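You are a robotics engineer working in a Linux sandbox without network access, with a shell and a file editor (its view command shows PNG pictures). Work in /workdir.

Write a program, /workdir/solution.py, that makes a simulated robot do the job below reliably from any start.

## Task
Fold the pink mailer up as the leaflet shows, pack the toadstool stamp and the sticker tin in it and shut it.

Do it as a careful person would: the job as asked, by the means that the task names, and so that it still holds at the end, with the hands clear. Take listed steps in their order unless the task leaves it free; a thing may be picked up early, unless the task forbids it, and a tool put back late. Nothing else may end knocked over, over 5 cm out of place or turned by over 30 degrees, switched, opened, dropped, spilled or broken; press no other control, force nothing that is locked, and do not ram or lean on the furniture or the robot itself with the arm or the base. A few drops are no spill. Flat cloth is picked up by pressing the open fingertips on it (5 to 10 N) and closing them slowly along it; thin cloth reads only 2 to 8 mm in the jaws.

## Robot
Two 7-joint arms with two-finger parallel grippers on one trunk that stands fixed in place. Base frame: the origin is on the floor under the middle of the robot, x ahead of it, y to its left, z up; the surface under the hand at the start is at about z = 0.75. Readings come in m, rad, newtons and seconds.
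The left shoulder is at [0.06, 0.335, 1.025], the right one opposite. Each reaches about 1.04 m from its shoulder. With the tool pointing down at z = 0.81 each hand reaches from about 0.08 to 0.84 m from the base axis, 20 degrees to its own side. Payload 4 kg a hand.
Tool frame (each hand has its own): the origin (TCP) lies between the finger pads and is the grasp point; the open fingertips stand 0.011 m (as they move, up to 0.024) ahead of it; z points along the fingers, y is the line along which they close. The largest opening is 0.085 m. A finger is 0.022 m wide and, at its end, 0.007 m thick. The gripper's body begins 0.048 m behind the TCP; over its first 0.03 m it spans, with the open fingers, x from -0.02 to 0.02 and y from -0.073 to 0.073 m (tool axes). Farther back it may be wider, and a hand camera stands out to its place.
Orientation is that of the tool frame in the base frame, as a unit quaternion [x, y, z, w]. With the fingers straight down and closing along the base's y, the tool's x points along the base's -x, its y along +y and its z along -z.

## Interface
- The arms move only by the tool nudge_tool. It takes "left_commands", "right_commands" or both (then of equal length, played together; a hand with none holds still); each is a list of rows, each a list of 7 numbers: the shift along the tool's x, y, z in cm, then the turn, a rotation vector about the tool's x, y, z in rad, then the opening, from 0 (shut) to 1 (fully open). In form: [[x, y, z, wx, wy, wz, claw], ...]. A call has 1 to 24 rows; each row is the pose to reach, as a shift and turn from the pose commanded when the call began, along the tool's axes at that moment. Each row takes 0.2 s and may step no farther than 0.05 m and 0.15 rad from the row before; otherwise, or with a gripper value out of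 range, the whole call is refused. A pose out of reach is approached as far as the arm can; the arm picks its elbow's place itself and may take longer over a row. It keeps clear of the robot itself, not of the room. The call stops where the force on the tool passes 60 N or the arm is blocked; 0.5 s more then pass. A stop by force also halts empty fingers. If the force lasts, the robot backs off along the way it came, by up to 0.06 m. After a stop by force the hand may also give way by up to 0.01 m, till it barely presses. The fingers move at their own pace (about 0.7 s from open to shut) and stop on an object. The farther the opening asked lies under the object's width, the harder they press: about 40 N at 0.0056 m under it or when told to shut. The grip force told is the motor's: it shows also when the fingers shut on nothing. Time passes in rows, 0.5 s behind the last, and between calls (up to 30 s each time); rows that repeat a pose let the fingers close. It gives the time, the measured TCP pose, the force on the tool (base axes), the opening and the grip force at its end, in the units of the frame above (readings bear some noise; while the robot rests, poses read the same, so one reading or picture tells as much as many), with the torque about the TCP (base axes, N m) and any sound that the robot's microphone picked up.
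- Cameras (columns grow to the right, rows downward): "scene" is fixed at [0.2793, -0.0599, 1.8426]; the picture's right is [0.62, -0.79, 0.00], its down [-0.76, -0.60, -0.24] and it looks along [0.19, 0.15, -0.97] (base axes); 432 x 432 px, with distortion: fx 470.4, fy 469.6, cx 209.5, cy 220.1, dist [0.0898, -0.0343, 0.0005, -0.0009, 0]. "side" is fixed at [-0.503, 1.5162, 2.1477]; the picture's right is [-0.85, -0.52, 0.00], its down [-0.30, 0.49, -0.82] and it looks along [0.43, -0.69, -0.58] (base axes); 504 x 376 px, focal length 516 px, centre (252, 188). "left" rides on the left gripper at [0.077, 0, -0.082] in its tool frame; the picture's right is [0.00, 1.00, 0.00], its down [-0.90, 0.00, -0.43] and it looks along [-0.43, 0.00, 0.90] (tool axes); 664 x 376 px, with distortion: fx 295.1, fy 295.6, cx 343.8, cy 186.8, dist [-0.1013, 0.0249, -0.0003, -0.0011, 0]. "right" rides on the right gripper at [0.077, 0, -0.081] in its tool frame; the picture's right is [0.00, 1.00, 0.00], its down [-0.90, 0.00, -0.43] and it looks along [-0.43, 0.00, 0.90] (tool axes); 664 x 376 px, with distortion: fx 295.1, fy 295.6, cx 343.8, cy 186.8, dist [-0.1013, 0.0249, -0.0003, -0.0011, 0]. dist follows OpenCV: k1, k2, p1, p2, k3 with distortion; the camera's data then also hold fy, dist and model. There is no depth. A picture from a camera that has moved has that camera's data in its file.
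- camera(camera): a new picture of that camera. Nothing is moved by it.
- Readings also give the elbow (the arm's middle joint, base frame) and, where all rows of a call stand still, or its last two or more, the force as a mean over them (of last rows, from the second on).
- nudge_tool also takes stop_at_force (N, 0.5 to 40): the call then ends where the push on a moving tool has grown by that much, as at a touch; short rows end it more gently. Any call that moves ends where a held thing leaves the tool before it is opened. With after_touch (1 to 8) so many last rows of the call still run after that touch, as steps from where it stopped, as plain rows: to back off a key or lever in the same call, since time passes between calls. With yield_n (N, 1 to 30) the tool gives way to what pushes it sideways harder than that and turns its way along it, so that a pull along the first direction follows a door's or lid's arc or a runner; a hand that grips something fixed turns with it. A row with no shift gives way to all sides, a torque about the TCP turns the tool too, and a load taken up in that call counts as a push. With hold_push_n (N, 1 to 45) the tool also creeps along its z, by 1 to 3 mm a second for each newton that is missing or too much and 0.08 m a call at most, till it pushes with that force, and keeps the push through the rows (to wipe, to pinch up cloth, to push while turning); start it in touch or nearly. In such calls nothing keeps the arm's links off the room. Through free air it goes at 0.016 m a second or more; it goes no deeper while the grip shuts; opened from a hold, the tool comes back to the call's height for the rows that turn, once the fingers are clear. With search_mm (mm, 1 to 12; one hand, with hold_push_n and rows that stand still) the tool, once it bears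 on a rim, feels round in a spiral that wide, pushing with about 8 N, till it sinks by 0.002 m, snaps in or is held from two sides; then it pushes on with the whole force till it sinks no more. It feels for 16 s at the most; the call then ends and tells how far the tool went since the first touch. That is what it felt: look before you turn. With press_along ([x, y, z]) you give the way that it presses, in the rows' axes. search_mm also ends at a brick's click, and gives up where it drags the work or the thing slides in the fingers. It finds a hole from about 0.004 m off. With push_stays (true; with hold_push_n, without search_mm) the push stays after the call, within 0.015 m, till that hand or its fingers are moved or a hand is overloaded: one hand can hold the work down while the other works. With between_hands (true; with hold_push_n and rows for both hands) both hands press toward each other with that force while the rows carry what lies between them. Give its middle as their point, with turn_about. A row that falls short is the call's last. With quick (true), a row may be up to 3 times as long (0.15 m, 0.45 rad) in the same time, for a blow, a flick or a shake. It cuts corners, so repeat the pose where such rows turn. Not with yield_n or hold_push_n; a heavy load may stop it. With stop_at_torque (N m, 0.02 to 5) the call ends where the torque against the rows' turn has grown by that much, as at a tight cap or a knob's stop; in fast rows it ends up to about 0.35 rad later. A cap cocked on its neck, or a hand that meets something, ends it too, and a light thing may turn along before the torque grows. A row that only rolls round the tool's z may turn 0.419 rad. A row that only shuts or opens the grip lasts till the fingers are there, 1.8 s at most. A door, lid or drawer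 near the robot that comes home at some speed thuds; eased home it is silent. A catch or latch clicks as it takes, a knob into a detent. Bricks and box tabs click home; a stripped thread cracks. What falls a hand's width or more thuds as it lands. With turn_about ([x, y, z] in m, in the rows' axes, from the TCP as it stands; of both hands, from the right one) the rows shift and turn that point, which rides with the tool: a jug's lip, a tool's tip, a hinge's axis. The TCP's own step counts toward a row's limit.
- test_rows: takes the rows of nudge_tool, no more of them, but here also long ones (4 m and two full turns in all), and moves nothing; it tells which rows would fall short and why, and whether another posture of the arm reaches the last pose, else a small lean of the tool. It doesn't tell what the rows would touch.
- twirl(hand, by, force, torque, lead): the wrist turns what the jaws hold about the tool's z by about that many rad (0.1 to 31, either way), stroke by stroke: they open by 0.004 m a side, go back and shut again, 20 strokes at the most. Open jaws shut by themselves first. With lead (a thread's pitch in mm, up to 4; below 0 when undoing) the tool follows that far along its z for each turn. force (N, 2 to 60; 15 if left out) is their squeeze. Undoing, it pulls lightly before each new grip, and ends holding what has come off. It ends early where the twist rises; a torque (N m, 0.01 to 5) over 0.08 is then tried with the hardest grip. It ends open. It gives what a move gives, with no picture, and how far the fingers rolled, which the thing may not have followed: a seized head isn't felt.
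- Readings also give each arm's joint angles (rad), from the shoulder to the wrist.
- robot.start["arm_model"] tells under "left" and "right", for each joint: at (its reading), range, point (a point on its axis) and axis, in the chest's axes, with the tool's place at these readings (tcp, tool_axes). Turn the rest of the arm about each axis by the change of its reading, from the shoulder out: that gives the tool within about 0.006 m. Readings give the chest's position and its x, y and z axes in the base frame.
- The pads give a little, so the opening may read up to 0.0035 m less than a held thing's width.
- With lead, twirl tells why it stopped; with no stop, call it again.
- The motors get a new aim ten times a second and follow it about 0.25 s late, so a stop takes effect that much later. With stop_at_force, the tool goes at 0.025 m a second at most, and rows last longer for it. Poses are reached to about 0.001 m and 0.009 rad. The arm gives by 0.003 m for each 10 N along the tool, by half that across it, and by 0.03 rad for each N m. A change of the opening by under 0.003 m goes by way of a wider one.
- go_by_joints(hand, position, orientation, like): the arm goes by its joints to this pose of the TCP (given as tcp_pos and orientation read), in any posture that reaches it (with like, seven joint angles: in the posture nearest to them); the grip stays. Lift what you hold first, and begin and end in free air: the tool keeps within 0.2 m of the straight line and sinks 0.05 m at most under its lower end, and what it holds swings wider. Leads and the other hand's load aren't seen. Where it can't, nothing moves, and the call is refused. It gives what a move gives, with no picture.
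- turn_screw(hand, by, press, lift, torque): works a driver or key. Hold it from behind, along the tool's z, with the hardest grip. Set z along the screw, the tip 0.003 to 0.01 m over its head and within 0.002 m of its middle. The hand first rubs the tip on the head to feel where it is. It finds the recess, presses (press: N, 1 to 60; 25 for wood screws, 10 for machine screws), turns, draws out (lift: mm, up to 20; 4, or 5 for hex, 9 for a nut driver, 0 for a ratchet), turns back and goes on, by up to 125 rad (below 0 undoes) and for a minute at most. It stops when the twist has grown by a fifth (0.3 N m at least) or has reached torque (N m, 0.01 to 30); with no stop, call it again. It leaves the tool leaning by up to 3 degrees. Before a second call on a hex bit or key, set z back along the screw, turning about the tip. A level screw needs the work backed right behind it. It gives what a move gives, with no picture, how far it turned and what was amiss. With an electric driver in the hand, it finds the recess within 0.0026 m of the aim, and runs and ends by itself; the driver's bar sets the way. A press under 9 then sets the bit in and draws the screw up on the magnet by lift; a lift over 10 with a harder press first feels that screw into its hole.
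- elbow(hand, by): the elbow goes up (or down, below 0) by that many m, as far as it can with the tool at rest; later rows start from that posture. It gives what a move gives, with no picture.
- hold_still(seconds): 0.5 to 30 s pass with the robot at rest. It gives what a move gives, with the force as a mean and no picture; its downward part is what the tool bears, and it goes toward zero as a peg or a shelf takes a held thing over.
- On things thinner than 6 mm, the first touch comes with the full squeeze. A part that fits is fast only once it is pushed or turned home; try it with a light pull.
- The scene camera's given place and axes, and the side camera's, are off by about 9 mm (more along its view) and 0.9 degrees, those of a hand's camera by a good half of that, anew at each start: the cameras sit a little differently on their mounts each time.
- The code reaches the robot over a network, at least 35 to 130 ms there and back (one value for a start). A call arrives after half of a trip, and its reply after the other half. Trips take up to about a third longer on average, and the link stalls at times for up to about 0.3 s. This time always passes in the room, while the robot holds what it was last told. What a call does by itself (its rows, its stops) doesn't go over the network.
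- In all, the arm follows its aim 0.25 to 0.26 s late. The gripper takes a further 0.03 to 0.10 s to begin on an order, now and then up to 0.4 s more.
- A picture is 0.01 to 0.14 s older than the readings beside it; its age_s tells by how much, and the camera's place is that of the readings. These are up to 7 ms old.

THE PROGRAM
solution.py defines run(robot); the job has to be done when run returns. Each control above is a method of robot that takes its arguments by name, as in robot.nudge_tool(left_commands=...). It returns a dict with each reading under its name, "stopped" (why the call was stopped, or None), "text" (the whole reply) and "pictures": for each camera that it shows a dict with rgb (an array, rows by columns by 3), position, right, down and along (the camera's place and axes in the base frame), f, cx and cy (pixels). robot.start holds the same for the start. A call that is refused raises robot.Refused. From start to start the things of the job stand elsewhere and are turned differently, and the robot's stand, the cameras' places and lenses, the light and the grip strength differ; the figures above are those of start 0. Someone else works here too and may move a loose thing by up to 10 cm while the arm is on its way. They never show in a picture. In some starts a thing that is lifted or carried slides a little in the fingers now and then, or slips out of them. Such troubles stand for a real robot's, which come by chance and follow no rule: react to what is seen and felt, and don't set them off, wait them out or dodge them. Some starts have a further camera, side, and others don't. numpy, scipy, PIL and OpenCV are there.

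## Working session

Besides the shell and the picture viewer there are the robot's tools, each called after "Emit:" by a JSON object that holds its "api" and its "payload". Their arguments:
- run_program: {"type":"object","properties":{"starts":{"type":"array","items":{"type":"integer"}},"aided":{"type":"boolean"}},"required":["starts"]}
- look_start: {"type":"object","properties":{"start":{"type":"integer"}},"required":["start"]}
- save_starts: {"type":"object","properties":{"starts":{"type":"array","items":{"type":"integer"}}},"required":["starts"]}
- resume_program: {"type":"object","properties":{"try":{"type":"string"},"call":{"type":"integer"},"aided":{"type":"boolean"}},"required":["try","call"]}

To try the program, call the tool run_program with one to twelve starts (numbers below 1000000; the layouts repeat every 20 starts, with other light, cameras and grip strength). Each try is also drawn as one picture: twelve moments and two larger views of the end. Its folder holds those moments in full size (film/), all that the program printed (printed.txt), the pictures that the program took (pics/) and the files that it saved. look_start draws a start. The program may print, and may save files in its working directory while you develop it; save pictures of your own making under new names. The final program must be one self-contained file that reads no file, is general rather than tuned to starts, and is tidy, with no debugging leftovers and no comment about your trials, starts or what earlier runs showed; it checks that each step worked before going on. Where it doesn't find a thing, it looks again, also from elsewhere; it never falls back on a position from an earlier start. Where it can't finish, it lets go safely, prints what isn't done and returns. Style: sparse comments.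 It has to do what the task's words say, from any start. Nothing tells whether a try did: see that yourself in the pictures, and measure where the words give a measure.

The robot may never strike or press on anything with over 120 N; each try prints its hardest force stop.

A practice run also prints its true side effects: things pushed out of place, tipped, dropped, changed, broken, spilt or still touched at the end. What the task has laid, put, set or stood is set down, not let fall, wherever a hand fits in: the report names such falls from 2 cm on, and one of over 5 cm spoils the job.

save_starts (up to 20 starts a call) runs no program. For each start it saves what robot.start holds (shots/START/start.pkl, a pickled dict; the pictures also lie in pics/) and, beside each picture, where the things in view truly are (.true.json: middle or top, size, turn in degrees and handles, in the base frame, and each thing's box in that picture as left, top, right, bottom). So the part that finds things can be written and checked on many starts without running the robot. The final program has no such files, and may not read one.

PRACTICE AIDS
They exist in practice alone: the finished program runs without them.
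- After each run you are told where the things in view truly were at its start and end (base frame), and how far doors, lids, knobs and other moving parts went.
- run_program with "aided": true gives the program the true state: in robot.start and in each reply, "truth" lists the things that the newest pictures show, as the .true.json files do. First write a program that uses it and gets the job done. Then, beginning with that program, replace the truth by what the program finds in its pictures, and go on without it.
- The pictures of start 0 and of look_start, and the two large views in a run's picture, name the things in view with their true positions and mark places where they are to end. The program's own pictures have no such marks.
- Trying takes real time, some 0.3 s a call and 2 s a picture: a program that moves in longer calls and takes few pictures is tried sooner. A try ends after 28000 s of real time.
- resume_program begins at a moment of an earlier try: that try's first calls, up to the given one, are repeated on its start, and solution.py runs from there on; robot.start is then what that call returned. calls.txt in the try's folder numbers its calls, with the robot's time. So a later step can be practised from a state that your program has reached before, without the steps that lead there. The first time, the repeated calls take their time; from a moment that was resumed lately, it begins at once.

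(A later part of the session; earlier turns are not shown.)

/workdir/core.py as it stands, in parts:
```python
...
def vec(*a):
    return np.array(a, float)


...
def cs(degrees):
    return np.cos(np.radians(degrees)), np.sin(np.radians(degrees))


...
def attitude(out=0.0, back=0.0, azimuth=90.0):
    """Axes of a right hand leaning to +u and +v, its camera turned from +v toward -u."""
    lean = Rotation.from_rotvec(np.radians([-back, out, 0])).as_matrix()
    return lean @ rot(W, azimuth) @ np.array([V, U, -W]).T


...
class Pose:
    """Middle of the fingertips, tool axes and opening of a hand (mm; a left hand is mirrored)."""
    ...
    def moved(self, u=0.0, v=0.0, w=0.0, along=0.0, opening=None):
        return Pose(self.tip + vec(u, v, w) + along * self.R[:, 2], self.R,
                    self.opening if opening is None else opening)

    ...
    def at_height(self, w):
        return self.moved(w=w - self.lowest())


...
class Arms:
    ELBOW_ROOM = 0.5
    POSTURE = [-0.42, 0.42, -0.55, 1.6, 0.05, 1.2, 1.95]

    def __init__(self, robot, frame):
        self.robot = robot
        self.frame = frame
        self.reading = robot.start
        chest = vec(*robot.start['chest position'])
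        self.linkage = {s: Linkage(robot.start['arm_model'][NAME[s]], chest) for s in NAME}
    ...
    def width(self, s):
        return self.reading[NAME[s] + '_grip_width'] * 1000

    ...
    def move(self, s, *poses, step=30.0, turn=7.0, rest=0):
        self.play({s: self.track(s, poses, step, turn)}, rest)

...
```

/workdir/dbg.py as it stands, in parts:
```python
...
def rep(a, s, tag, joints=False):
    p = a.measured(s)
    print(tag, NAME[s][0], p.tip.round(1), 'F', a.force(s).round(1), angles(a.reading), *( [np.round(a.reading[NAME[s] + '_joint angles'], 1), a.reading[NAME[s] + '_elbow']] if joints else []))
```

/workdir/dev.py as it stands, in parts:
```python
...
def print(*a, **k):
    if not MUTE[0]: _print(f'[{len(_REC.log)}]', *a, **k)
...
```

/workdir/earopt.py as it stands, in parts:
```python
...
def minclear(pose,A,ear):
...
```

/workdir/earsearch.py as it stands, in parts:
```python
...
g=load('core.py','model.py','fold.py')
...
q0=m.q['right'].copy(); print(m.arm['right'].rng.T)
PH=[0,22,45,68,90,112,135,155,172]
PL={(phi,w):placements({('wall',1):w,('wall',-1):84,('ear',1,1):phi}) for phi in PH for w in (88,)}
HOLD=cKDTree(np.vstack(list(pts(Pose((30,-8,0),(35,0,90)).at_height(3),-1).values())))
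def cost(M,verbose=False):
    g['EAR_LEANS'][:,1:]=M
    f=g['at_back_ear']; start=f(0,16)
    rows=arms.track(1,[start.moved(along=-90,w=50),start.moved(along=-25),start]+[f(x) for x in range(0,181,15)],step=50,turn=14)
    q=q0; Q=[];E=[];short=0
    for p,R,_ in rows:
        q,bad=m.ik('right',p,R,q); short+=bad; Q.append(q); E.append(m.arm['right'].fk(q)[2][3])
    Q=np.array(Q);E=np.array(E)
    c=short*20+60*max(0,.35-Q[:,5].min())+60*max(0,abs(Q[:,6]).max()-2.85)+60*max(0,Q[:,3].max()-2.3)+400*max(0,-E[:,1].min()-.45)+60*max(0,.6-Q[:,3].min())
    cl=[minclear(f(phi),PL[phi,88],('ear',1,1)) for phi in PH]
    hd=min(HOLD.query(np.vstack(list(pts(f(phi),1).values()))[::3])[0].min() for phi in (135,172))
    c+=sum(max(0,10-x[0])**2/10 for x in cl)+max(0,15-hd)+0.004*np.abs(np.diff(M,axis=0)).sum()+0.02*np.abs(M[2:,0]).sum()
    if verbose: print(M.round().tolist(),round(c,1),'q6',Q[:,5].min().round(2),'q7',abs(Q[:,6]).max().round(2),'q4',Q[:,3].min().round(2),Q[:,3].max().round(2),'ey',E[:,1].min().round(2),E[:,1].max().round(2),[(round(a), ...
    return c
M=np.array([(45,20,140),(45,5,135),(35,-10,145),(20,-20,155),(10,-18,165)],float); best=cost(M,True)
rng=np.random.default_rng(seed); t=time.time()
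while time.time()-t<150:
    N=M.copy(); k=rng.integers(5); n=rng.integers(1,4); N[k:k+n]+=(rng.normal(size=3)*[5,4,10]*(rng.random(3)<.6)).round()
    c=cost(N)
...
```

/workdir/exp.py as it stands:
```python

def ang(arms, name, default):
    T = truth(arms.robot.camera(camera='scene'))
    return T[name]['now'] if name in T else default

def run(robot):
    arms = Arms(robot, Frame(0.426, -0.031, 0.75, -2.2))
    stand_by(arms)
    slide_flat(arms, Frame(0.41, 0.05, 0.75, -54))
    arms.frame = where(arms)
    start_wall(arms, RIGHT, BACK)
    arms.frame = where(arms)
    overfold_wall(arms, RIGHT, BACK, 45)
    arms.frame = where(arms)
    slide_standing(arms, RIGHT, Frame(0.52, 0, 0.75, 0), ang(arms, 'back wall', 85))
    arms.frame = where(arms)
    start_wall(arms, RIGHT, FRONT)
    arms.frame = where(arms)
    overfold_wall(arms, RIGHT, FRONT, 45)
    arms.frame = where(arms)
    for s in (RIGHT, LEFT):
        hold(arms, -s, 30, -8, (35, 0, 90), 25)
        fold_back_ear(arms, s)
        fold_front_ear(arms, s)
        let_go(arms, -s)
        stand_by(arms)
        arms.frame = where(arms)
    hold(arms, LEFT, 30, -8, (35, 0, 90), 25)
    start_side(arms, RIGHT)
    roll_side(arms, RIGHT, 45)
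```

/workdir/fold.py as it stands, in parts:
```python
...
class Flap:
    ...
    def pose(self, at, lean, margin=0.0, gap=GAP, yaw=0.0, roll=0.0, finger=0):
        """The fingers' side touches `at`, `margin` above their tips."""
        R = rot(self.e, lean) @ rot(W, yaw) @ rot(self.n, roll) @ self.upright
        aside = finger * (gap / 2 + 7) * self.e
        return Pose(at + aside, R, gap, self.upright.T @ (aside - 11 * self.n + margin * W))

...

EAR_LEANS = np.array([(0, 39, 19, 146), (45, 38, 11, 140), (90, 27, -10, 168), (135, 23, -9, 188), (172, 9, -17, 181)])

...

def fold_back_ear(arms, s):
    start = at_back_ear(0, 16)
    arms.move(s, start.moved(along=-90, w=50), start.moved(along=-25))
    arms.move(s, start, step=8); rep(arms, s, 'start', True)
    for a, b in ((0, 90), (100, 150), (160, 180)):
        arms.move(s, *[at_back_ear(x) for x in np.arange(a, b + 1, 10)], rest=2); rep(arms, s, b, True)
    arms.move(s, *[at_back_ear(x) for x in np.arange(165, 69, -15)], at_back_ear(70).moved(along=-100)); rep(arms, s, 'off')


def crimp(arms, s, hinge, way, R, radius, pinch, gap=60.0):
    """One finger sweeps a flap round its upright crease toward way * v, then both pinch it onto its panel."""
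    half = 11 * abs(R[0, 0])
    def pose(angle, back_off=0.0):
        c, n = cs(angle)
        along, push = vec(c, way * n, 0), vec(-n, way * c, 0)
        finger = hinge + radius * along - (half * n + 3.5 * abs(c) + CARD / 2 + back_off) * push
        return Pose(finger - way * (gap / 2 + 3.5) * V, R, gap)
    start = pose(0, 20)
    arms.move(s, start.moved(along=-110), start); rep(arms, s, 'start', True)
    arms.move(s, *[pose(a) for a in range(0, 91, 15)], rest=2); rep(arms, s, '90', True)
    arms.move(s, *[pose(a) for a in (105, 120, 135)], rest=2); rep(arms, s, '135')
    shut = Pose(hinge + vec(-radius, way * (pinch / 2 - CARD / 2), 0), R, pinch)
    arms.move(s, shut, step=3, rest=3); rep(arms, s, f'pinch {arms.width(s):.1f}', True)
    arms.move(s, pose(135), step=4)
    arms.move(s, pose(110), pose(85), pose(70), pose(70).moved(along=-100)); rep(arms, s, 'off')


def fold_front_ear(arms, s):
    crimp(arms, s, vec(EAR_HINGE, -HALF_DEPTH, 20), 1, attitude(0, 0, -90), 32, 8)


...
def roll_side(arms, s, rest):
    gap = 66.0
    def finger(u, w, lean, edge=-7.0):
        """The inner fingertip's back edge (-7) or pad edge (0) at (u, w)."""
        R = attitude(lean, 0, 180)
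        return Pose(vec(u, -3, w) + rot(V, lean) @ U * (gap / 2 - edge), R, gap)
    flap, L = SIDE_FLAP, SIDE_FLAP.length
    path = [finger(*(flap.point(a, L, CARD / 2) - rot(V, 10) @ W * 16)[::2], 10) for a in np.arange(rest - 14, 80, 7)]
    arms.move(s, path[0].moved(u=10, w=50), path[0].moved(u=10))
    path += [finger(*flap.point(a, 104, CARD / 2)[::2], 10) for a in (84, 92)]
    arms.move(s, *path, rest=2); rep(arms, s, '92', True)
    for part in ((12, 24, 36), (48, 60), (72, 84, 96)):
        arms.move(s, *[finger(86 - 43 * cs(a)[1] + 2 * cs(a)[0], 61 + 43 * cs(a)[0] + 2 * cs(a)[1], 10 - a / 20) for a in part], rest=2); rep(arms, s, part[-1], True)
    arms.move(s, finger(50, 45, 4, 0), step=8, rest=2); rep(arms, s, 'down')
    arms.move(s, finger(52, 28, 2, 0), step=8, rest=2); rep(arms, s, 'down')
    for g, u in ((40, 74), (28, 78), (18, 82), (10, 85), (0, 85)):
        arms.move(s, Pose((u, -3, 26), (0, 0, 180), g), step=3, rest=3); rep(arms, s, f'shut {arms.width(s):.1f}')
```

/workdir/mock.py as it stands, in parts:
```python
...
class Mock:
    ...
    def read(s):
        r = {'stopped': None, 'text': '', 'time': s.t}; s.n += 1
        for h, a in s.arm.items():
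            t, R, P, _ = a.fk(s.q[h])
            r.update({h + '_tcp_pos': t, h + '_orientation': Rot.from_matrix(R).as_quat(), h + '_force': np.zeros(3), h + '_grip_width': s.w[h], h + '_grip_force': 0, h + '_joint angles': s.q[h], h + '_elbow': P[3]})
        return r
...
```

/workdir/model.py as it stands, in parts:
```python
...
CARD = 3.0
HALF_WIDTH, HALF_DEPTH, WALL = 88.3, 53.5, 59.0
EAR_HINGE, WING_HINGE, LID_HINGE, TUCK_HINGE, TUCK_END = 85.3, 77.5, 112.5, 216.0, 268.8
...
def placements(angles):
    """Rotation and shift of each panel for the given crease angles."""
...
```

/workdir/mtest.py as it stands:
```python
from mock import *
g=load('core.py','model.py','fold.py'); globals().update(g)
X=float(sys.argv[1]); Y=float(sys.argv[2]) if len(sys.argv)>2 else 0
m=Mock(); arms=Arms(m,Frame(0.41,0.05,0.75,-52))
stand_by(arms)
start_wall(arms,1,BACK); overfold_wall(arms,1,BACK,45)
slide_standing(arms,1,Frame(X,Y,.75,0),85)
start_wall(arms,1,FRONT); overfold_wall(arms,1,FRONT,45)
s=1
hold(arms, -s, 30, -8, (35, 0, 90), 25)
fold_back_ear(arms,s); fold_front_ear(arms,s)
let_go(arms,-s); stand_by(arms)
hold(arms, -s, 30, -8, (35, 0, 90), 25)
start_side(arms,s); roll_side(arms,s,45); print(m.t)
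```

View /workdir/runs/022_start5/film.png

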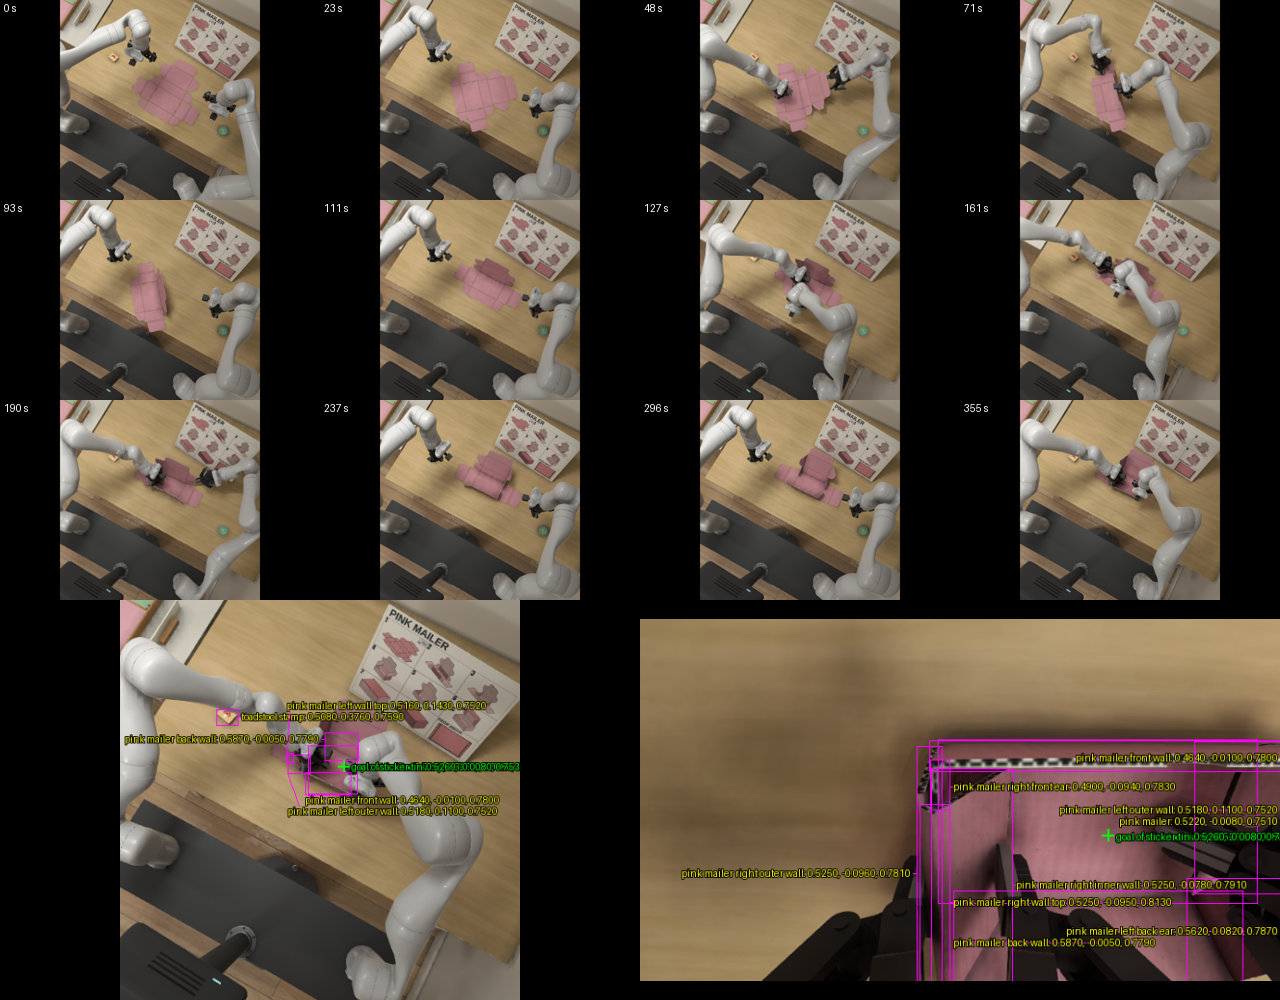

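```bash
cd /workdir
python3 - <<'EOF'
s=open('earsearch.py').read()
s=s.replace("PH=[0,22,45,68,90,112,135,155,172]","PH=[0,20,40,50,60,70,80,90,100,110,125,145]").replace("for w in (88,)","for w in (86,)").replace("PL[phi,88]","PL[phi,86]")
s=s.replace("range(0,181,15)","range(0,151,15)").replace("(135,172))","(125,145))").replace("60*max(0,.35-Q[:,5].min())","40*max(0,.2-Q[:,5].min())").replace("-.45)","-.49)")
s=s.replace("sum(max(0,10-x[0])**2/10 for x in cl)","sum(max(0,12-x[0])**2/5 for x in cl)")
s=s.replace("M=np.array([(45,20,140),(45,5,135),(35,-10,145),(20,-20,155),(10,-18,165)],float)","g['EAR_LEANS'][:,0]=[0,40,80,110,145]\nM=np.array([(45,20,140),(50,5,135),(50,-10,145),(35,-15,155),(15,-18,165)],float)")
open('earsearch.py','w').write(s)
EOF
(python3 earsearch.py 0.52 1 > v/e1.txt 2>&1 & python3 earsearch.py 0.52 2 > v/e2.txt 2>&1; wait); tail -n2 v/e1.txt v/e2.txt
```

```text
==> v/e1.txt <==
[[45.0, 20.0, 140.0], [50.0, 5.0, 135.0], [50.0, -10.0, 145.0], [35.0, -15.0, 155.0], [15.0, -18.0, 165.0]] 53.3 q6 0.0 q7 2.84 q4 0.74 1.99 ey -0.57 -0.24 [(8, 'finger/ear++'), (17, 'finger/ear++'), (17, 'link/wing+'), (10, 'link/wing+'), (9, 'link/wing+'), (12, 'link/wing+'), (11, 'link/wing+'), (6, 'link/wing+'), (12, 'link/wing+'), (16, 'body/wing+'), (14, 'finger/ear++'), (10, 'finger/ear++')] 43
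[[57.0, 20.0, 141.0], [53.0, 5.0, 118.0], [45.0, -14.0, 142.0], [26.0, -13.0, 166.0], [17.0, -18.0, 182.0]] 32.4 q6 0.07 q7 2.85 q4 0.76 1.97 ey -0.55 -0.26 [(12, 'finger/ear++'), (18, 'finger/ear++'), (22, 'finger/ear++'), (18, 'link/wing+'), (11, 'link/wing+'), (11, 'link/wing+'), (10, 'link/wing+'), (11, 'link/wing+'), (15, 'body/wing+'), (12, 'finger/ear++'), (12, 'finger/ear++'), (13, 'finger/ear++')] 46

==> v/e2.txt <==
[[45.0, 20.0, 140.0], [50.0, 5.0, 135.0], [50.0, -10.0, 145.0], [35.0, -15.0, 155.0], [15.0, -18.0, 165.0]] 53.3 q6 0.0 q7 2.84 q4 0.74 1.99 ey -0.57 -0.24 [(8, 'finger/ear++'), (17, 'finger/ear++'), (17, 'link/wing+'), (10, 'link/wing+'), (9, 'link/wing+'), (12, 'link/wing+'), (11, 'link/wing+'), (6, 'link/wing+'), (12, 'link/wing+'), (16, 'body/wing+'), (14, 'finger/ear++'), (10, 'finger/ear++')] 43
[[42.0, 22.0, 152.0], [50.0, 0.0, 138.0], [44.0, -16.0, 140.0], [32.0, -9.0, 170.0], [10.0, -21.0, 182.0]] 32.4 q6 0.08 q7 2.84 q4 0.63 1.97 ey -0.55 -0.19 [(13, 'finger/ear++'), (18, 'finger/ear++'), (13, 'link/wing+'), (11, 'link/wing+'), (11, 'link/wing+'), (12, 'link/wing+'), (12, 'link/wing+'), (11, 'link/wing+'), (12, 'body/wing+'), (14, 'body/wing+'), (12, 'finger/ear++'), (12, 'finger/ear++')] 37
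```

```bash
cd /workdir && python3 - <<'EOF'
s=open('fold.py').read()
a=s.index("EAR_LEANS ="); b=s.index("def fold_back_ear")
s=s[:a]+'''EAR_WAY = np.array([(0, 40, 0, 150, 40), (35, 38, -12, 160, 40), (70, 28, -14, 175, 40), (105, 18, -14, 180, 38), (145, 10, -18, 180, 35)], float)


def at_back_ear(angle, back_off=0.0):
    *lean, radius = (np.interp(angle, EAR_WAY[:, 0], column) for column in EAR_WAY.T[1:])
    R = attitude(*lean)
    c, s = cs(angle)
    along, push = vec(c, -s, 0), vec(-s, -c, 0)
    reach = 11 * abs(R[:, 0] @ push) + 7 * abs(R[:, 1] @ push) + CARD / 2 + back_off
    return Pose(vec(EAR_HINGE, HALF_DEPTH + 2.5, 0) + radius * along - reach * push, R).at_height(6)


'''+s[b:]
open('fold.py','w').write(s)
s=open('earsearch.py').read()
s=s.replace("g['EAR_LEANS'][:,1:]=M","M[:,3]=np.clip(M[:,3],30,40); g['EAR_WAY'][:,1:]=M").replace("f(0,16)","f(0,25)")
a=s.index("g['EAR_LEANS'][:,0]"); b=s.index("; best=cost")
s=s[:a]+"M=g['EAR_WAY'][:,1:].copy()"+s[b:]
s=s.replace("(rng.normal(size=3)*[5,4,10]*(rng.random(3)<.6))","(rng.normal(size=4)*[4,4,8,3]*(rng.random(4)<.5))").replace("<150","<200")
s=s.replace("PH=[0,20,40,50","PH=[0,15,30,40,50")
open('earsearch.py','w').write(s)
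EOF
(python3 earsearch.py 0.52 1 > v/e1.txt 2>&1 & python3 earsearch.py 0.55 2 > v/e2.txt 2>&1; wait); tail -n2 v/e1.txt v/e2.txt
```

```text
==> v/e1.txt <==
[[40.0, 0.0, 150.0, 40.0], [38.0, -12.0, 160.0, 40.0], [28.0, -14.0, 175.0, 40.0], [18.0, -14.0, 180.0, 38.0], [10.0, -18.0, 180.0, 35.0]] 77.0 q6 0.1 q7 2.86 q4 1.36 1.97 ey -0.51 -0.21 [(7, 'finger/ear++'), (3, 'link/wing+'), (7, 'finger/ear++'), (5, 'link/wing+'), (8, 'finger/ear++'), (9, 'finger/ear++'), (11, 'finger/ear++'), (10, 'finger/ear++'), (8, 'finger/ear++'), (7, 'finger/ear++'), (7, 'finger/ear++'), (8, 'finger/ear++'), (10, 'finger/ear++')] 35
[[46.0, 5.0, 147.0, 40.0], [39.0, -12.0, 125.0, 39.0], [41.0, -12.0, 145.0, 40.0], [29.0, -6.0, 174.0, 40.0], [22.0, -13.0, 177.0, 40.0]] 17.2 q6 0.17 q7 2.82 q4 1.21 1.93 ey -0.52 -0.32 [(12, 'finger/ear++'), (13, 'finger/ear++'), (11, 'link/wing+'), (11, 'link/wing+'), (11, 'link/wing+'), (13, 'link/wing+'), (10, 'link/wing+'), (12, 'link/wing+'), (14, 'body/wing+'), (15, 'finger/ear++'), (13, 'finger/ear++'), (12, 'finger/ear++'), (12, 'finger/ear++')] 50

==> v/e2.txt <==
[[40.0, 0.0, 150.0, 40.0], [38.0, -12.0, 160.0, 40.0], [28.0, -14.0, 175.0, 40.0], [18.0, -14.0, 180.0, 38.0], [10.0, -18.0, 180.0, 35.0]] 71.3 q6 0.17 q7 2.84 q4 1.23 1.87 ey -0.51 -0.22 [(7, 'finger/ear++'), (3, 'link/wing+'), (7, 'finger/ear++'), (5, 'link/wing+'), (8, 'finger/ear++'), (9, 'finger/ear++'), (11, 'finger/ear++'), (10, 'finger/ear++'), (8, 'finger/ear++'), (7, 'finger/ear++'), (7, 'finger/ear++'), (8, 'finger/ear++'), (10, 'finger/ear++')] 35
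[[39.0, 14.0, 137.0, 40.0], [40.0, -13.0, 155.0, 40.0], [29.0, -9.0, 178.0, 40.0], [29.0, -5.0, 176.0, 40.0], [21.0, -14.0, 179.0, 40.0]] 17.7 q6 0.22 q7 2.84 q4 0.69 1.79 ey -0.51 -0.32 [(11, 'finger/ear++'), (15, 'finger/ear++'), (9, 'link/wing+'), (9, 'finger/ear++'), (9, 'link/wing+'), (11, 'finger/ear++'), (12, 'finger/ear++'), (13, 'finger/ear++'), (13, 'finger/ear++'), (12, 'finger/ear++'), (13, 'finger/ear++'), (12, 'finger/ear++'), (12, 'finger/ear++')] 48
```

```bash
cd /workdir && python3 - <<'EOF'
s=open('fold.py').read()
import re
s=re.sub(r"EAR_WAY = .*","EAR_WAY = np.array([(0, 45, 5, 142, 40), (35, 41, -12, 140, 39), (70, 38, -12, 158, 39), (105, 28, -8, 175, 38), (145, 20, -14, 178, 36)], float)",s)
a=s.index("def fold_back_ear"); b=s.index("def crimp")
s=s[:a]+'''def fold_back_ear(arms, s):
    start = at_back_ear(0, 28)
    arms.move(s, start.moved(along=-90, w=50), start.moved(along=-25))
    arms.move(s, start, step=8); rep(arms, s, 'start', True)
    for a, b in ((0, 50), (60, 100), (110, 150)):
        arms.move(s, *[at_back_ear(x) for x in np.arange(a, b + 1, 10)], rest=2); rep(arms, s, b, True)
    arms.move(s, *[at_back_ear(x) for x in np.arange(135, 59, -15)], at_back_ear(60).moved(along=-100)); rep(arms, s, 'off')


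'''+s[b:]
s=s.replace("start = pose(0, 20)","start = pose(0, 40)").replace("arms.move(s, pose(110), pose(85), pose(70), pose(70).moved(along=-100))","arms.move(s, pose(110), pose(85), pose(65), pose(65).moved(along=-100))")
s=s.replace("attitude(0, 0, -90), 32, 8)","attitude(0, 0, -90), 32, 14)")
a=s.index("    for part in ((12, 24")
s=s[:a]+'''    arms.move(s, *[finger(86 - r * cs(a)[1] + 2 * cs(a)[0], 61 + r * cs(a)[0] + 2 * cs(a)[1], 10 - a / 10)
                   for a, r in ((12, 43), (24, 43), (36, 40), (48, 34), (60, 27), (70, 22))], rest=2); rep(arms, s, 70, True)
    for w in (64, 60, 57, 54):
        arms.move(s, finger(74, w, 0, 0), step=4, rest=2); rep(arms, s, w)
    for u, w in ((70, 48), (68, 38), (66, 26)):
        arms.move(s, finger(u, w, 0, 0), step=4, rest=2); rep(arms, s, w)
    for g, u in ((30, 82), (22, 83), (16, 84), (10, 85), (0, 85)):
        arms.move(s, Pose((u, -3, 26), (0, 0, 180), g), step=3, rest=3); rep(arms, s, f'shut {arms.width(s):.1f}')
    arms.move(s, Pose((78, -3, 26), (0, 0, 180), 40), step=3, rest=3); rep(arms, s, 'open')
    arms.move(s, Pose((78, -3, 120), (0, 0, 180), 40)); rep(arms, s, 'up')
'''
open('fold.py','w').write(s)
s=open('core.py').read()
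s=s.replace("ELBOW_ROOM = 0.5","ELBOW_ROOM = 0.52")
open('core.py','w').write(s)
EOF
python3 mtest.py 0.52; sed -n 60,85p runs/022_start5/calls.txt | cut -c1-100; grep -n elbow runs/022_start5/calls.txt | cut -c1-80
```

```text
  4 l start_wall:124/hold:39 q6=0.16
  5 l start_wall:124/hold:46 q6=0.15
  6 l start_wall:124/hold:46 q6=0.13
  7 l start_wall:124/hold:46 q6=0.12
  40 r slide_standing:166 ey=0.49
  41 r slide_standing:167/stand_by:5 ey=0.49
  56 r start_wall:125/lift_flap:99 ey=0.06
  57 r start_wall:125/lift_flap:101 ey=0.07
  58 r start_wall:127 ey=0.08
  59 r start_wall:128 ey=0.06
  61 l overfold_wall:135/hold:37 ey=0.51
  62 l overfold_wall:135/hold:39 ey=0.48
  63 l overfold_wall:135/hold:46 ey=0.48
  64 l overfold_wall:135/hold:46 ey=0.49
  65 l overfold_wall:135/hold:46 ey=0.49
  66 r overfold_wall:141 ey=0.07
  67 r overfold_wall:142 ey=0.07
  72 l overfold_wall:150/let_go:52 ey=0.51
  73 l overfold_wall:151/stand_by:5 ey=0.50
  81 r fold_back_ear:184 ey=0.51
  82 r fold_back_ear:185 ey=0.50
  83 r fold_back_ear:187 ey=0.52
  elbow right fold_back_ear:187 [-0.4  1.  -0.5  1.7 -0.6  0.6  3. ]
  85 r fold_back_ear:187 q7=3.05 ey=0.51
  86 r fold_back_ear:187 q6=0.15 q7=3.05 ey=0.50
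  87 r fold_back_ear:187 q6=0.17 q7=3.02
  88 r fold_back_ear:188 q6=0.16 q7=3.05 ey=0.52
  89 r fold_back_ear:188 q7=3.02 ey=0.53
  90 r fold_front_ear:210/crimp:200 q7=2.93 ey=0.52
  92 r fold_front_ear:210/crimp:201 ey=0.10
  93 r fold_front_ear:210/crimp:202 ey=0.08
  94 r fold_front_ear:210/crimp:204 ey=0.08
  95 r fold_front_ear:210/crimp:205 ey=0.08
  96 r fold_front_ear:210/crimp:206 ey=0.09
  114 r start_side:218/lift_flap:99 ey=0.52
  elbow right start_side:218/lift_flap:99 [-0.1  0.8 -0.   1.8 -0.8  0.8  2.4]
  120 r roll_side:232 q7=3.05
  121 r roll_side:234 q7=3.03
310.19999999999976
60 136.3 s nudge_tool
61 138.6 s nudge_tool
62 141.4 s nudge_tool
63 146.3 s nudge_tool
64 148.0 s nudge_tool
65 148.1 s camera
66 150.6 s nudge_tool
67 152.9 s nudge_tool
68 154.3 s nudge_tool
69 155.6 s nudge_tool
70 160.5 s nudge_tool
71 163.0 s nudge_tool
72 164.6 s nudge_tool
73 166.1 s nudge_tool
74 170.4 s nudge_tool
75 172.0 s nudge_tool
76 175.8 s nudge_tool
77 178.3 s go_by_joints
78 179.4 s go_by_joints
79 179.6 s camera
80 182.7 s nudge_tool
81 184.9 s nudge_tool
82 186.4 s nudge_tool
83 189.7 s nudge_tool
84 191.2 s nudge_tool
85 195.1 s nudge_tool
135:135 319.6 s elbow
```

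```bash
cd /workdir && sed -i 's/by=0.2)/by=0.015)/' core.py && python3 mtest.py 0.52 | tail -n +19
```

```text
  73 l overfold_wall:151/stand_by:5 ey=0.50
  81 r fold_back_ear:184 ey=0.51
  82 r fold_back_ear:185 ey=0.50
  83 r fold_back_ear:187 ey=0.52
  elbow right fold_back_ear:187 [-0.5  1.1 -0.7  1.7 -0.3  0.5  2.8]
  85 r fold_back_ear:187 q7=2.96 ey=0.51
  86 r fold_back_ear:187 q6=0.15 q7=3.03 ey=0.50
  87 r fold_back_ear:187 q6=0.17 q7=3.00
  88 r fold_back_ear:188 q6=0.16 q7=3.04 ey=0.51
  89 r fold_back_ear:188 q7=3.01 ey=0.53
  90 r fold_front_ear:210/crimp:200 q7=2.92 ey=0.52
  92 r fold_front_ear:210/crimp:201 ey=0.10
  93 r fold_front_ear:210/crimp:202 ey=0.09
  94 r fold_front_ear:210/crimp:204 ey=0.08
  95 r fold_front_ear:210/crimp:205 ey=0.08
  96 r fold_front_ear:210/crimp:206 ey=0.09
  114 r start_side:218/lift_flap:99 ey=0.52
  elbow right start_side:218/lift_flap:99 [-0.5  0.9 -0.6  1.8 -0.1  0.6  1.7]
  116 r start_side:218/lift_flap:99 ey=0.52
  117 r start_side:218/lift_flap:101 ey=0.52
  119 r start_side:221 ey=0.52
  elbow right start_side:221 [-0.5  0.9 -0.5  1.8 -0.3  0.7  2. ]
  121 r start_side:221 ey=0.49
  122 r roll_side:232 ey=0.49
312.7999999999997
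```

```bash
cd /workdir && sed -i 's/^EAR_WAY = .*/EAR_WAY = np.array([(0, 45, 5, 138, 40), (35, 40, -12, 132, 39), (70, 38, -13, 146, 39), (105, 28, -12, 160, 38), (145, 18, -17, 165, 36)], float)/' fold.py && python3 mtest.py 0.52 | tail -n +20 && cat > t1.py <<'EOF'
exec(open('earopt.py').read().split("if __name__")[0]); exec(open('fold.py').read())
print([(phi,)+minclear(at_back_ear(phi),placements({('wall',1):85,('wall',-1):84,('ear',1,1):phi}),('ear',1,1)) for phi in range(0,151,10)])
EOF
python3 t1.py | sed 's/np.float64//g' | cut -c1-900; ./mk.sh "core.py model.py dbg.py fold.py exp.py" 022_start5 79
```

```text
  81 r fold_back_ear:184 ey=0.51
  82 r fold_back_ear:185 ey=0.49
  83 r fold_back_ear:187 q6=0.18 ey=0.52
  84 r fold_back_ear:187 q6=0.11 ey=0.51
  85 r fold_back_ear:187 q6=0.09
  86 r fold_back_ear:188 q6=0.09 ey=0.52
  87 r fold_back_ear:188 ey=0.55
  88 r fold_front_ear:210/crimp:200 ey=0.53
  91 r fold_front_ear:210/crimp:202 ey=0.10
  92 r fold_front_ear:210/crimp:204 ey=0.09
  93 r fold_front_ear:210/crimp:205 ey=0.09
  112 r start_side:218/lift_flap:99 ey=0.52
  elbow right start_side:218/lift_flap:99 [-0.5  0.9 -0.6  1.8 -0.1  0.6  1.7]
  114 r start_side:218/lift_flap:99 ey=0.52
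  115 r start_side:218/lift_flap:101 ey=0.52
  117 r start_side:221 ey=0.52
  elbow right start_side:221 [-0.5  0.9 -0.5  1.8 -0.3  0.7  2. ]
  119 r start_side:221 ey=0.49
  120 r roll_side:232 ey=0.49
309.59999999999974
[(0, (8.902678061738627), 'finger/ear++'), (10, (10.962656315301482), 'finger/ear++'), (20, (12.445444212218487), 'finger/ear++'), (30, (9.962323768283259), 'link/wing+'), (40, (10.794042820122021), 'link/wing+'), (50, (11.881055029317926), 'link/wing+'), (60, (10.915239481367092), 'link/wing+'), (70, (9.110698555933386), 'link/wing+'), (80, (14.100890311263013), 'link/wing+'), (90, (16.092532486546784), 'finger/ear++'), (100, (14.457687541593472), 'finger/ear++'), (110, (12.742018787305184), 'finger/ear++'), (120, (12.562597864534741), 'finger/ear++'), (130, (12.065291249301387), 'finger/ear++'), (140, (11.923015992786137), 'finger/ear++'), (150, (12.480575860852214), 'finger/ear++')]
```

Emit:
{"api": "resume_program", "payload": {"try": "022_start5", "call": 79, "aided": true}}

```text
start 5: the program ran to its end; ended at 357 s after 78 calls; force stops 0; side effects: mailer is still touched; mailer left front ear is still touched; picture: runs/023_start5/film.png
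truly, at the start (base frame, m): pink mailer middle [0.426, -0.031, 0.751], turned -92.0 degrees; toadstool stamp middle [0.508, 0.376, 0.759], turned -102.0 degrees; pink mailer inside top [0.43, -0.031, 0.753], turned -92.0 degrees; sticker tin middle [0.428, -0.413, 0.758], turned -43.0 degrees; pink mailer right inner wall middle [0.419, -0.214, 0.751], turned to 0.0 degrees (shut 90.0, open 0.0); pink mailer left inner wall middle [0.433, 0.152, 0.751], turned to 0.0 degrees (shut 90.0, open 0.0); pink mailer left back ear middle [0.512, 0.074, 0.751], turned to 0.0 degrees (shut 90.0, open 0.0); pink mailer left wall top middle [0.432, 0.12, 0.751], turned to 0.0 degrees (shut 90.0, open 0.0); pink mailer right wall top middle [0.42, -0.182, 0.751], turned to 0.0 degrees (shut 90.0, open 0.0); pink mailer left outer wall middle [0.431, 0.087, 0.751], turned to -0.0 degrees (shut 90.0, open 0.0); pink mailer right back ear middle [0.503, -0.142, 0.751], turned to 0.0 degrees (shut 90.0, open 0.0); pink mailer left lid wing middle [0.595, 0.061, 0.751], turned to 0.0 degrees (shut 90.0, open 0.0); pink mailer right outer wall middle [0.421, -0.149, 0.751], turned to -0.0 degrees (shut 90.0, open 0.0); pink mailer right lid wing middle [0.587, -0.136, 0.751], turned to 0.0 degrees (shut 90.0, open 0.0); pink mailer right front ear middle [0.34, -0.136, 0.751], turned to -0.0 degrees (shut 90.0, open 0.0); pink mailer left front ear middle [0.349, 0.081, 0.751], turned to -0.0 degrees (shut 90.0, open 0.0)
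truly, at the end (base frame, m): pink mailer middle [0.521, -0.006, 0.751], turned -89.0 degrees; toadstool stamp middle [0.508, 0.376, 0.759], turned -102.0 degrees; pink mailer inside top [0.525, -0.005, 0.753], turned -89.0 degrees; sticker tin middle [0.428, -0.413, 0.758], turned -43.0 degrees; pink mailer left front ear middle [0.484, 0.084, 0.782], turned to 75.9 degrees (shut 90.0, open 0.0); pink mailer left back ear middle [0.556, 0.086, 0.784], turned to 74.9 degrees (shut 90.0, open 0.0); pink mailer front wall middle [0.463, -0.007, 0.78], turned to 82.9 degrees (shut 90.0, open 0.0); pink mailer left outer wall middle [0.518, 0.112, 0.752], turned to 0.1 degrees (shut 90.0, open 0.0); pink mailer right inner wall middle [0.523, -0.105, 0.816], turned to 65.2 degrees (shut 90.0, open 0.0); pink mailer back wall middle [0.58, -0.004, 0.781], turned to 78.3 degrees (shut 90.0, open 0.0); pink mailer right lid wing middle [0.598, -0.103, 0.861], turned to 0.0 degrees (shut 90.0, open 0.0); pink mailer right wall top middle [0.523, -0.131, 0.801], turned to 39.7 degrees (shut 90.0, open 0.0); pink mailer left wall top middle [0.517, 0.145, 0.752], turned to 1.0 degrees (shut 90.0, open 0.0); pink mailer lid middle [0.596, -0.004, 0.86], turned to 0.5 degrees (shut 90.0, open 0.0); pink mailer right front ear middle [0.489, -0.091, 0.782], turned to 89.5 degrees (shut 90.0, open 0.0); pink mailer right back ear middle [0.559, -0.095, 0.784], turned to 77.0 degrees (shut 90.0, open 0.0)
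truly, parts that move: pink mailer right inner wall turns from 90 (shut) to 0 (open) degrees: 0 at the start, 0 to 111.8 on the way, 65.2 at the end; pink mailer left inner wall turns from 90 (shut) to 0 (open) degrees: 0 at the start, 0 to 0 on the way, -0 at the end; pink mailer left back ear turns from 90 (shut) to 0 (open) degrees: 0 at the start, -32.7 to 144.6 on the way, 74.9 at the end; pink mailer left wall top turns from 90 (shut) to 0 (open) degrees: 0 at the start, 0 to 1.2 on the way, 1 at the end; pink mailer right wall top turns from 90 (shut) to 0 (open) degrees: 0 at the start, 0 to 73.8 on the way, 39.7 at the end; pink mailer left outer wall turns from 90 (shut) to 0 (open) degrees: -0 at the start, -0.1 to 0.3 on the way, 0.1 at the end; pink mailer right back ear turns from 90 (shut) to 0 (open) degrees: 0 at the start, -32.7 to 145.7 on the way, 77 at the end; pink mailer left lid wing turns from 90 (shut) to 0 (open) degrees: 0 at the start, 0 to 0 on the way, 0 at the end
 1.3092]
[139] 92 r [ 95.1  -0.5 102.2] F [ 0.7 -0.3 -0.2] 520,-4 2 t0 bw=75 fw=84 lbe=75 lfe=80 lwt=1 rbe=89 rfe=89 riw=6 row=87 rwt=6 [-0.1  0.7 -0.4  1.7 -0.2  0.7  1.5] [0.3198, -0.359, 1.3547]
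[140] off r [233.5   0.4  64.9] F [0.1 0.4 0. ] 520,-4 1 t0 bw=75 fw=84 lbe=75 lfe=79 lwt=1 rfe=89 riw=1 rwt=1
[142] 92 r [125.9  -1.9  98.6] F [0.6 0.3 0. ] 521,-4 1 t0 bw=75 fw=84 lbe=75 lfe=79 lwt=1 rbe=89 rfe=89 riw=4 row=89 rwt=5 [-0.1  0.7 -0.7  1.6  0.4  0.9  2.5] [0.3371, -0.3728, 1.3395]
[143] 70 r [104.3  -1.7  70.5] F [-0.1  0.6  4.4] 521,-4 1 t0 bw=75 fw=83 lbe=75 lfe=78 lwt=1 rbe=95 rfe=93 riw=11 row=91 rwt=53 [ 0.1  0.8 -0.6  1.6  0.5  0.9  2.4] [0.3532, -0.32, 1.3284]
[144] 64 r [105.5  -1.8  66.1] F [0.1 0.6 5.1] 521,-4 1 t0 bw=75 fw=83 lbe=75 lfe=78 lwt=1 rbe=92 rfe=93 riw=14 row=88 rwt=69
[145] 60 r [104.3  -2.   63.6] F [-0.6  0.8  6.1] 521,-4 1 t0 bw=75 fw=83 lbe=75 lfe=78 lwt=1 rbe=93 rfe=93 riw=19 row=87 rwt=73
[146] 57 r [104.4  -2.   62. ] F [-1.3  0.3  8.4] 521,-4 1 t0 bw=76 fw=83 lbe=75 lfe=78 lwt=1 rbe=91 rfe=93 riw=23 row=86 rwt=74
[147] 54 r [103.   -2.1  59.8] F [-2.8  0.1  9.3] 521,-4 1 t0 bw=76 fw=83 lbe=75 lfe=78 lwt=1 rbe=88 rfe=93 riw=30 row=85 rwt=72
[148] 48 r [98.1 -2.  54.1] F [-3.8  0.2  8.2] 521,-4 1 t0 bw=76 fw=83 lbe=75 lfe=78 lwt=1 rbe=88 rfe=93 riw=50 row=86 rwt=67
[149] 38 r [94.  -1.7 43.9] F [-6.2  0.3  8.2] 521,-4 1 t0 bw=76 fw=83 lbe=75 lfe=78 lwt=1 rbe=89 rfe=92 riw=82 row=88 rwt=61
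[150] 26 r [88.7 -1.7 32.5] F [-11.1   1.3   8.2] 521,-4 1 t0 bw=76 fw=83 lbe=75 lfe=78 lwt=1 rbe=89 rfe=91 riw=95 row=88 rwt=58
[151] shut 42.0 r [76.2 -2.3 31.9] F [-6.6  0.5  7.7] 521,-5 1 t0 bw=77 fw=83 lbe=75 lfe=76 lwt=1 rbe=89 rfe=90 riw=107 row=89 rwt=53
[152] shut 41.3 r [76.3 -2.3 31.9] F [-7.4  0.3  6.2] 521,-5 1 t0 bw=77 fw=83 lbe=75 lfe=76 lwt=1 rbe=89 rfe=90 riw=109 row=89 rwt=52
[153] shut 41.3 r [76.5 -2.3 31.9] F [-7.5  0.3  5.9] 521,-6 1 t0 bw=77 fw=83 lbe=75 lfe=76 lwt=1 rbe=89 rfe=90 riw=111 row=89 rwt=52
[154] shut 40.8 r [76.6 -2.3 31.8] F [-8.6  2.   5.6] 521,-6 1 t0 bw=78 fw=83 lbe=75 lfe=76 lwt=1 rbe=89 rfe=90 riw=112 row=89 rwt=53
[155] shut 40.2 r [76.6 -2.1 31.6] F [-8.   1.6  5.8] 521,-6 1 t0 bw=78 fw=83 lbe=75 lfe=76 lwt=1 rbe=89 rfe=90 riw=112 row=90 rwt=54
[156] open r [78.2 -3.2 26.5] F [-0.5 -0.3  1.4] 521,-6 1 t0 bw=78 fw=83 lbe=75 lfe=76 lwt=1 rbe=89 rfe=90 riw=93 row=88 rwt=55
[157] up r [ 78.   -3.3 122.2] F [ 0.1 -0.2  0.3] 521,-6 1 t0 bw=78 fw=83 lbe=75 lfe=76 lwt=1 rbe=77 rfe=90 riw=65 rwt=40
```

```bash
cd /workdir && cut -c1-125 runs/023_start5/printed.txt | grep -v hold | head -30; ls runs/023_start5/film
```

```text
[79] where [0.518, -0.002] 1.6 518,-2 2 t0 lbe=-15 lfe=-17 lwt=1 rbe=-15 rfe=-17
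[85] start r [125.2  97.4  14.8] F [ 0.5  0.1 -0.2] 519,-3 1 t0 bw=82 fw=83 lbe=-14 lfe=-15 lwt=1 rbe=-14 [-0.3  1.2 -0.6  1.
[86] 50 r [119.3  35.   13.7] F [1.1 0.5 0. ] 519,-3 1 t0 bw=83 fw=83 lbe=-14 lfe=-15 lwt=1 rbe=50 rfe=-15 [-0.5  1.  -0.8  1
[87] 100 r [88.1 16.5 10.3] F [ 0.6  0.1 -0.2] 519,-3 1 t0 bw=84 fw=83 lbe=-14 lfe=-15 lwt=1 rbe=100 rfe=-15 [-0.2  0.9 -0.6 
[88] 150 r [61.1 26.  10.7] F [ 0.7 -0.5  0.2] 519,-3 1 t0 bw=78 fw=83 lbe=-14 lfe=-15 lwt=1 rbe=146 rfe=-15 [ 0.2  0.7 -0.3 
[91] off r [177.7   8.2  88.8] F [ 1.1 -0.2 -0.5] 519,-3 1 t0 bw=77 fw=83 lbe=-14 lfe=-15 lwt=1 rbe=76
[93] start r [ 116.7 -132.4   19.5] F [-0.2 -0.4  0.6] 519,-3 1 t0 bw=77 fw=83 lbe=-14 lfe=-15 lwt=1 rfe=-15 [ 0.9  0.6  0.5 
[94] 90 r [ 98.  -54.   20.3] F [ 1.2 -0.1  0. ] 519,-3 1 t0 bw=77 fw=83 lbe=-14 lfe=-15 lwt=1 rbe=76 rfe=91 [ 0.8  0.7  0.5 
[95] 135 r [ 71.3 -55.7  20.1] F [ 0.7  0.1 -0. ] 519,-3 1 t0 bw=77 fw=82 lbe=-14 lfe=-15 lwt=1 rbe=76 rfe=133
[96] pinch 16.9 r [ 52.  -48.9  19.6] F [ 2.2 -3.9  1.1] 521,-3 2 t0 bw=77 fw=84 lbe=-14 lfe=-15 lwt=1 rbe=75 rfe=167 [ 0.9  
[98] off r [110.  -64.3 119.3] F [ 0.1  0.4 -0.9] 521,-3 2 t0 bw=77 fw=80 lbe=-14 lfe=-15 lwt=1 rbe=75 rfe=93
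[104] where [0.52, -0.002] 2.2 520,-2 2 t0 lbe=-14 lfe=-15 lwt=1 rbe=75 rfe=93
[109] start l [124.3  97.6  15.4] F [ 0.5  0.3 -0.1] 520,-2 2 t0 bw=77 fw=79 lbe=-14 lwt=1 rbe=75 rfe=75 [-0.4  1.1 -0.6  1.4
[110] 50 l [119.2  34.   13.5] F [ 0.   1.  -0.2] 520,-2 2 t0 bw=82 fw=79 lbe=49 lfe=-15 lwt=1 rbe=75 rfe=74 [-0.5  1.  -0.8 
[111] 100 l [87.3 16.3 10. ] F [ 0.8  0.5 -0.7] 520,-2 2 t0 bw=82 fw=79 lbe=98 lfe=-15 lwt=1 rbe=75 rfe=74 [-0.2  0.9 -0.6  2
[112] 150 l [60.6 26.  11.4] F [ 0.4 -0.3 -0.1] 520,-2 2 t0 bw=77 fw=79 lbe=145 lfe=-15 lwt=1 rbe=75 rfe=73 [ 0.3  0.7 -0.2  
[114] off l [177.8   8.9  88.9] F [-0.   0.8  0.9] 520,-2 2 t0 bw=77 fw=79 lwt=1 rbe=75 rfe=73
[116] start l [ 117.3 -132.    20.3] F [-0.3  0.6  1.5] 520,-2 2 t0 bw=77 fw=79 lfe=-15 lwt=1 rbe=75 rfe=72 [ 1.   0.6  0.5  
[117] 90 l [ 98.7 -55.5  19.8] F [0.7 0.3 0.4] 520,-2 2 t0 bw=77 fw=82 lbe=75 lfe=88 lwt=1 rbe=75 rfe=68 [ 0.9  0.7  0.5  1.8
[118] 135 l [ 71.4 -56.   20.1] F [ 0.5  0.9 -0.1] 520,-2 2 t0 bw=77 fw=82 lbe=75 lfe=131 lwt=1 rbe=75 rfe=68
[119] pinch 12.1 l [ 54.6 -51.2  18.4] F [ 2.7 -4.8  0.7] 521,-3 2 t0 bw=77 fw=85 lbe=75 lfe=171 lwt=1 rbe=75 rfe=63 [ 0.9  0
[121] off l [111.6 -64.8 120.8] F [-0.   0.3  0.4] 522,-3 2 t0 bw=77 fw=84 lbe=75 lfe=91 rbe=75 rfe=63
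[127] where [0.521, -0.004] 1.7 521,-4 2 t0 lbe=75 lfe=91 lwt=1 rbe=75 rfe=74
[132] down r [233.2   0.7  -0.2] F [ 0.  -0.1 -0.1] 520,-4 2 t0 bw=77 fw=84 lbe=75 lfe=81 lwt=1 [ 0.1  0.8 -0.2  1.7  0.2  0.
[133] in 2.4 r [226.8   0.7  -0.2] F [ 4.5 -0.9  2.8] 520,-4 2 t0 bw=77 fw=84 lbe=75 lfe=81 lwt=1
[134] yaw r [226.2  -0.6   3.7] F [5.6 0.7 0.6] 520,-4 2 t0 bw=77 fw=84 lbe=75 lfe=80 lwt=1 riw=1 row=2 rwt=2
[137] ramp r [214.8  -0.4  10.3] F [1.1 0.4 0.2] 520,-4 2 t0 bw=77 fw=84 lbe=75 lfe=80 lwt=1 riw=4 row=7 rwt=4 [-0.5  1.  -0.
[138] up r [174.5   0.5  67. ] F [ 0.7  0.4 -0.3] 520,-4 2 t0 bw=77 fw=84 lbe=75 lfe=80 lwt=1 rbe=75 rfe=76 riw=9 row=36 rwt=
[139] 92 r [ 95.1  -0.5 102.2] F [ 0.7 -0.3 -0.2] 520,-4 2 t0 bw=75 fw=84 lbe=75 lfe=80 lwt=1 rbe=89 rfe=89 riw=6 row=87 rwt=
[140] off r [233.5   0.4  64.9] F [0.1 0.4 0. ] 520,-4 1 t0 bw=75 fw=84 lbe=75 lfe=79 lwt=1 rfe=89 riw=1 rwt=1
00_0s.png
01_23s.png
02_41s.png
03_71s.png
04_96s.png
05_114s.png
06_149s.png
07_178s.png
08_213s.png
09_255s.png
10_295s.png
11_357s.png
```

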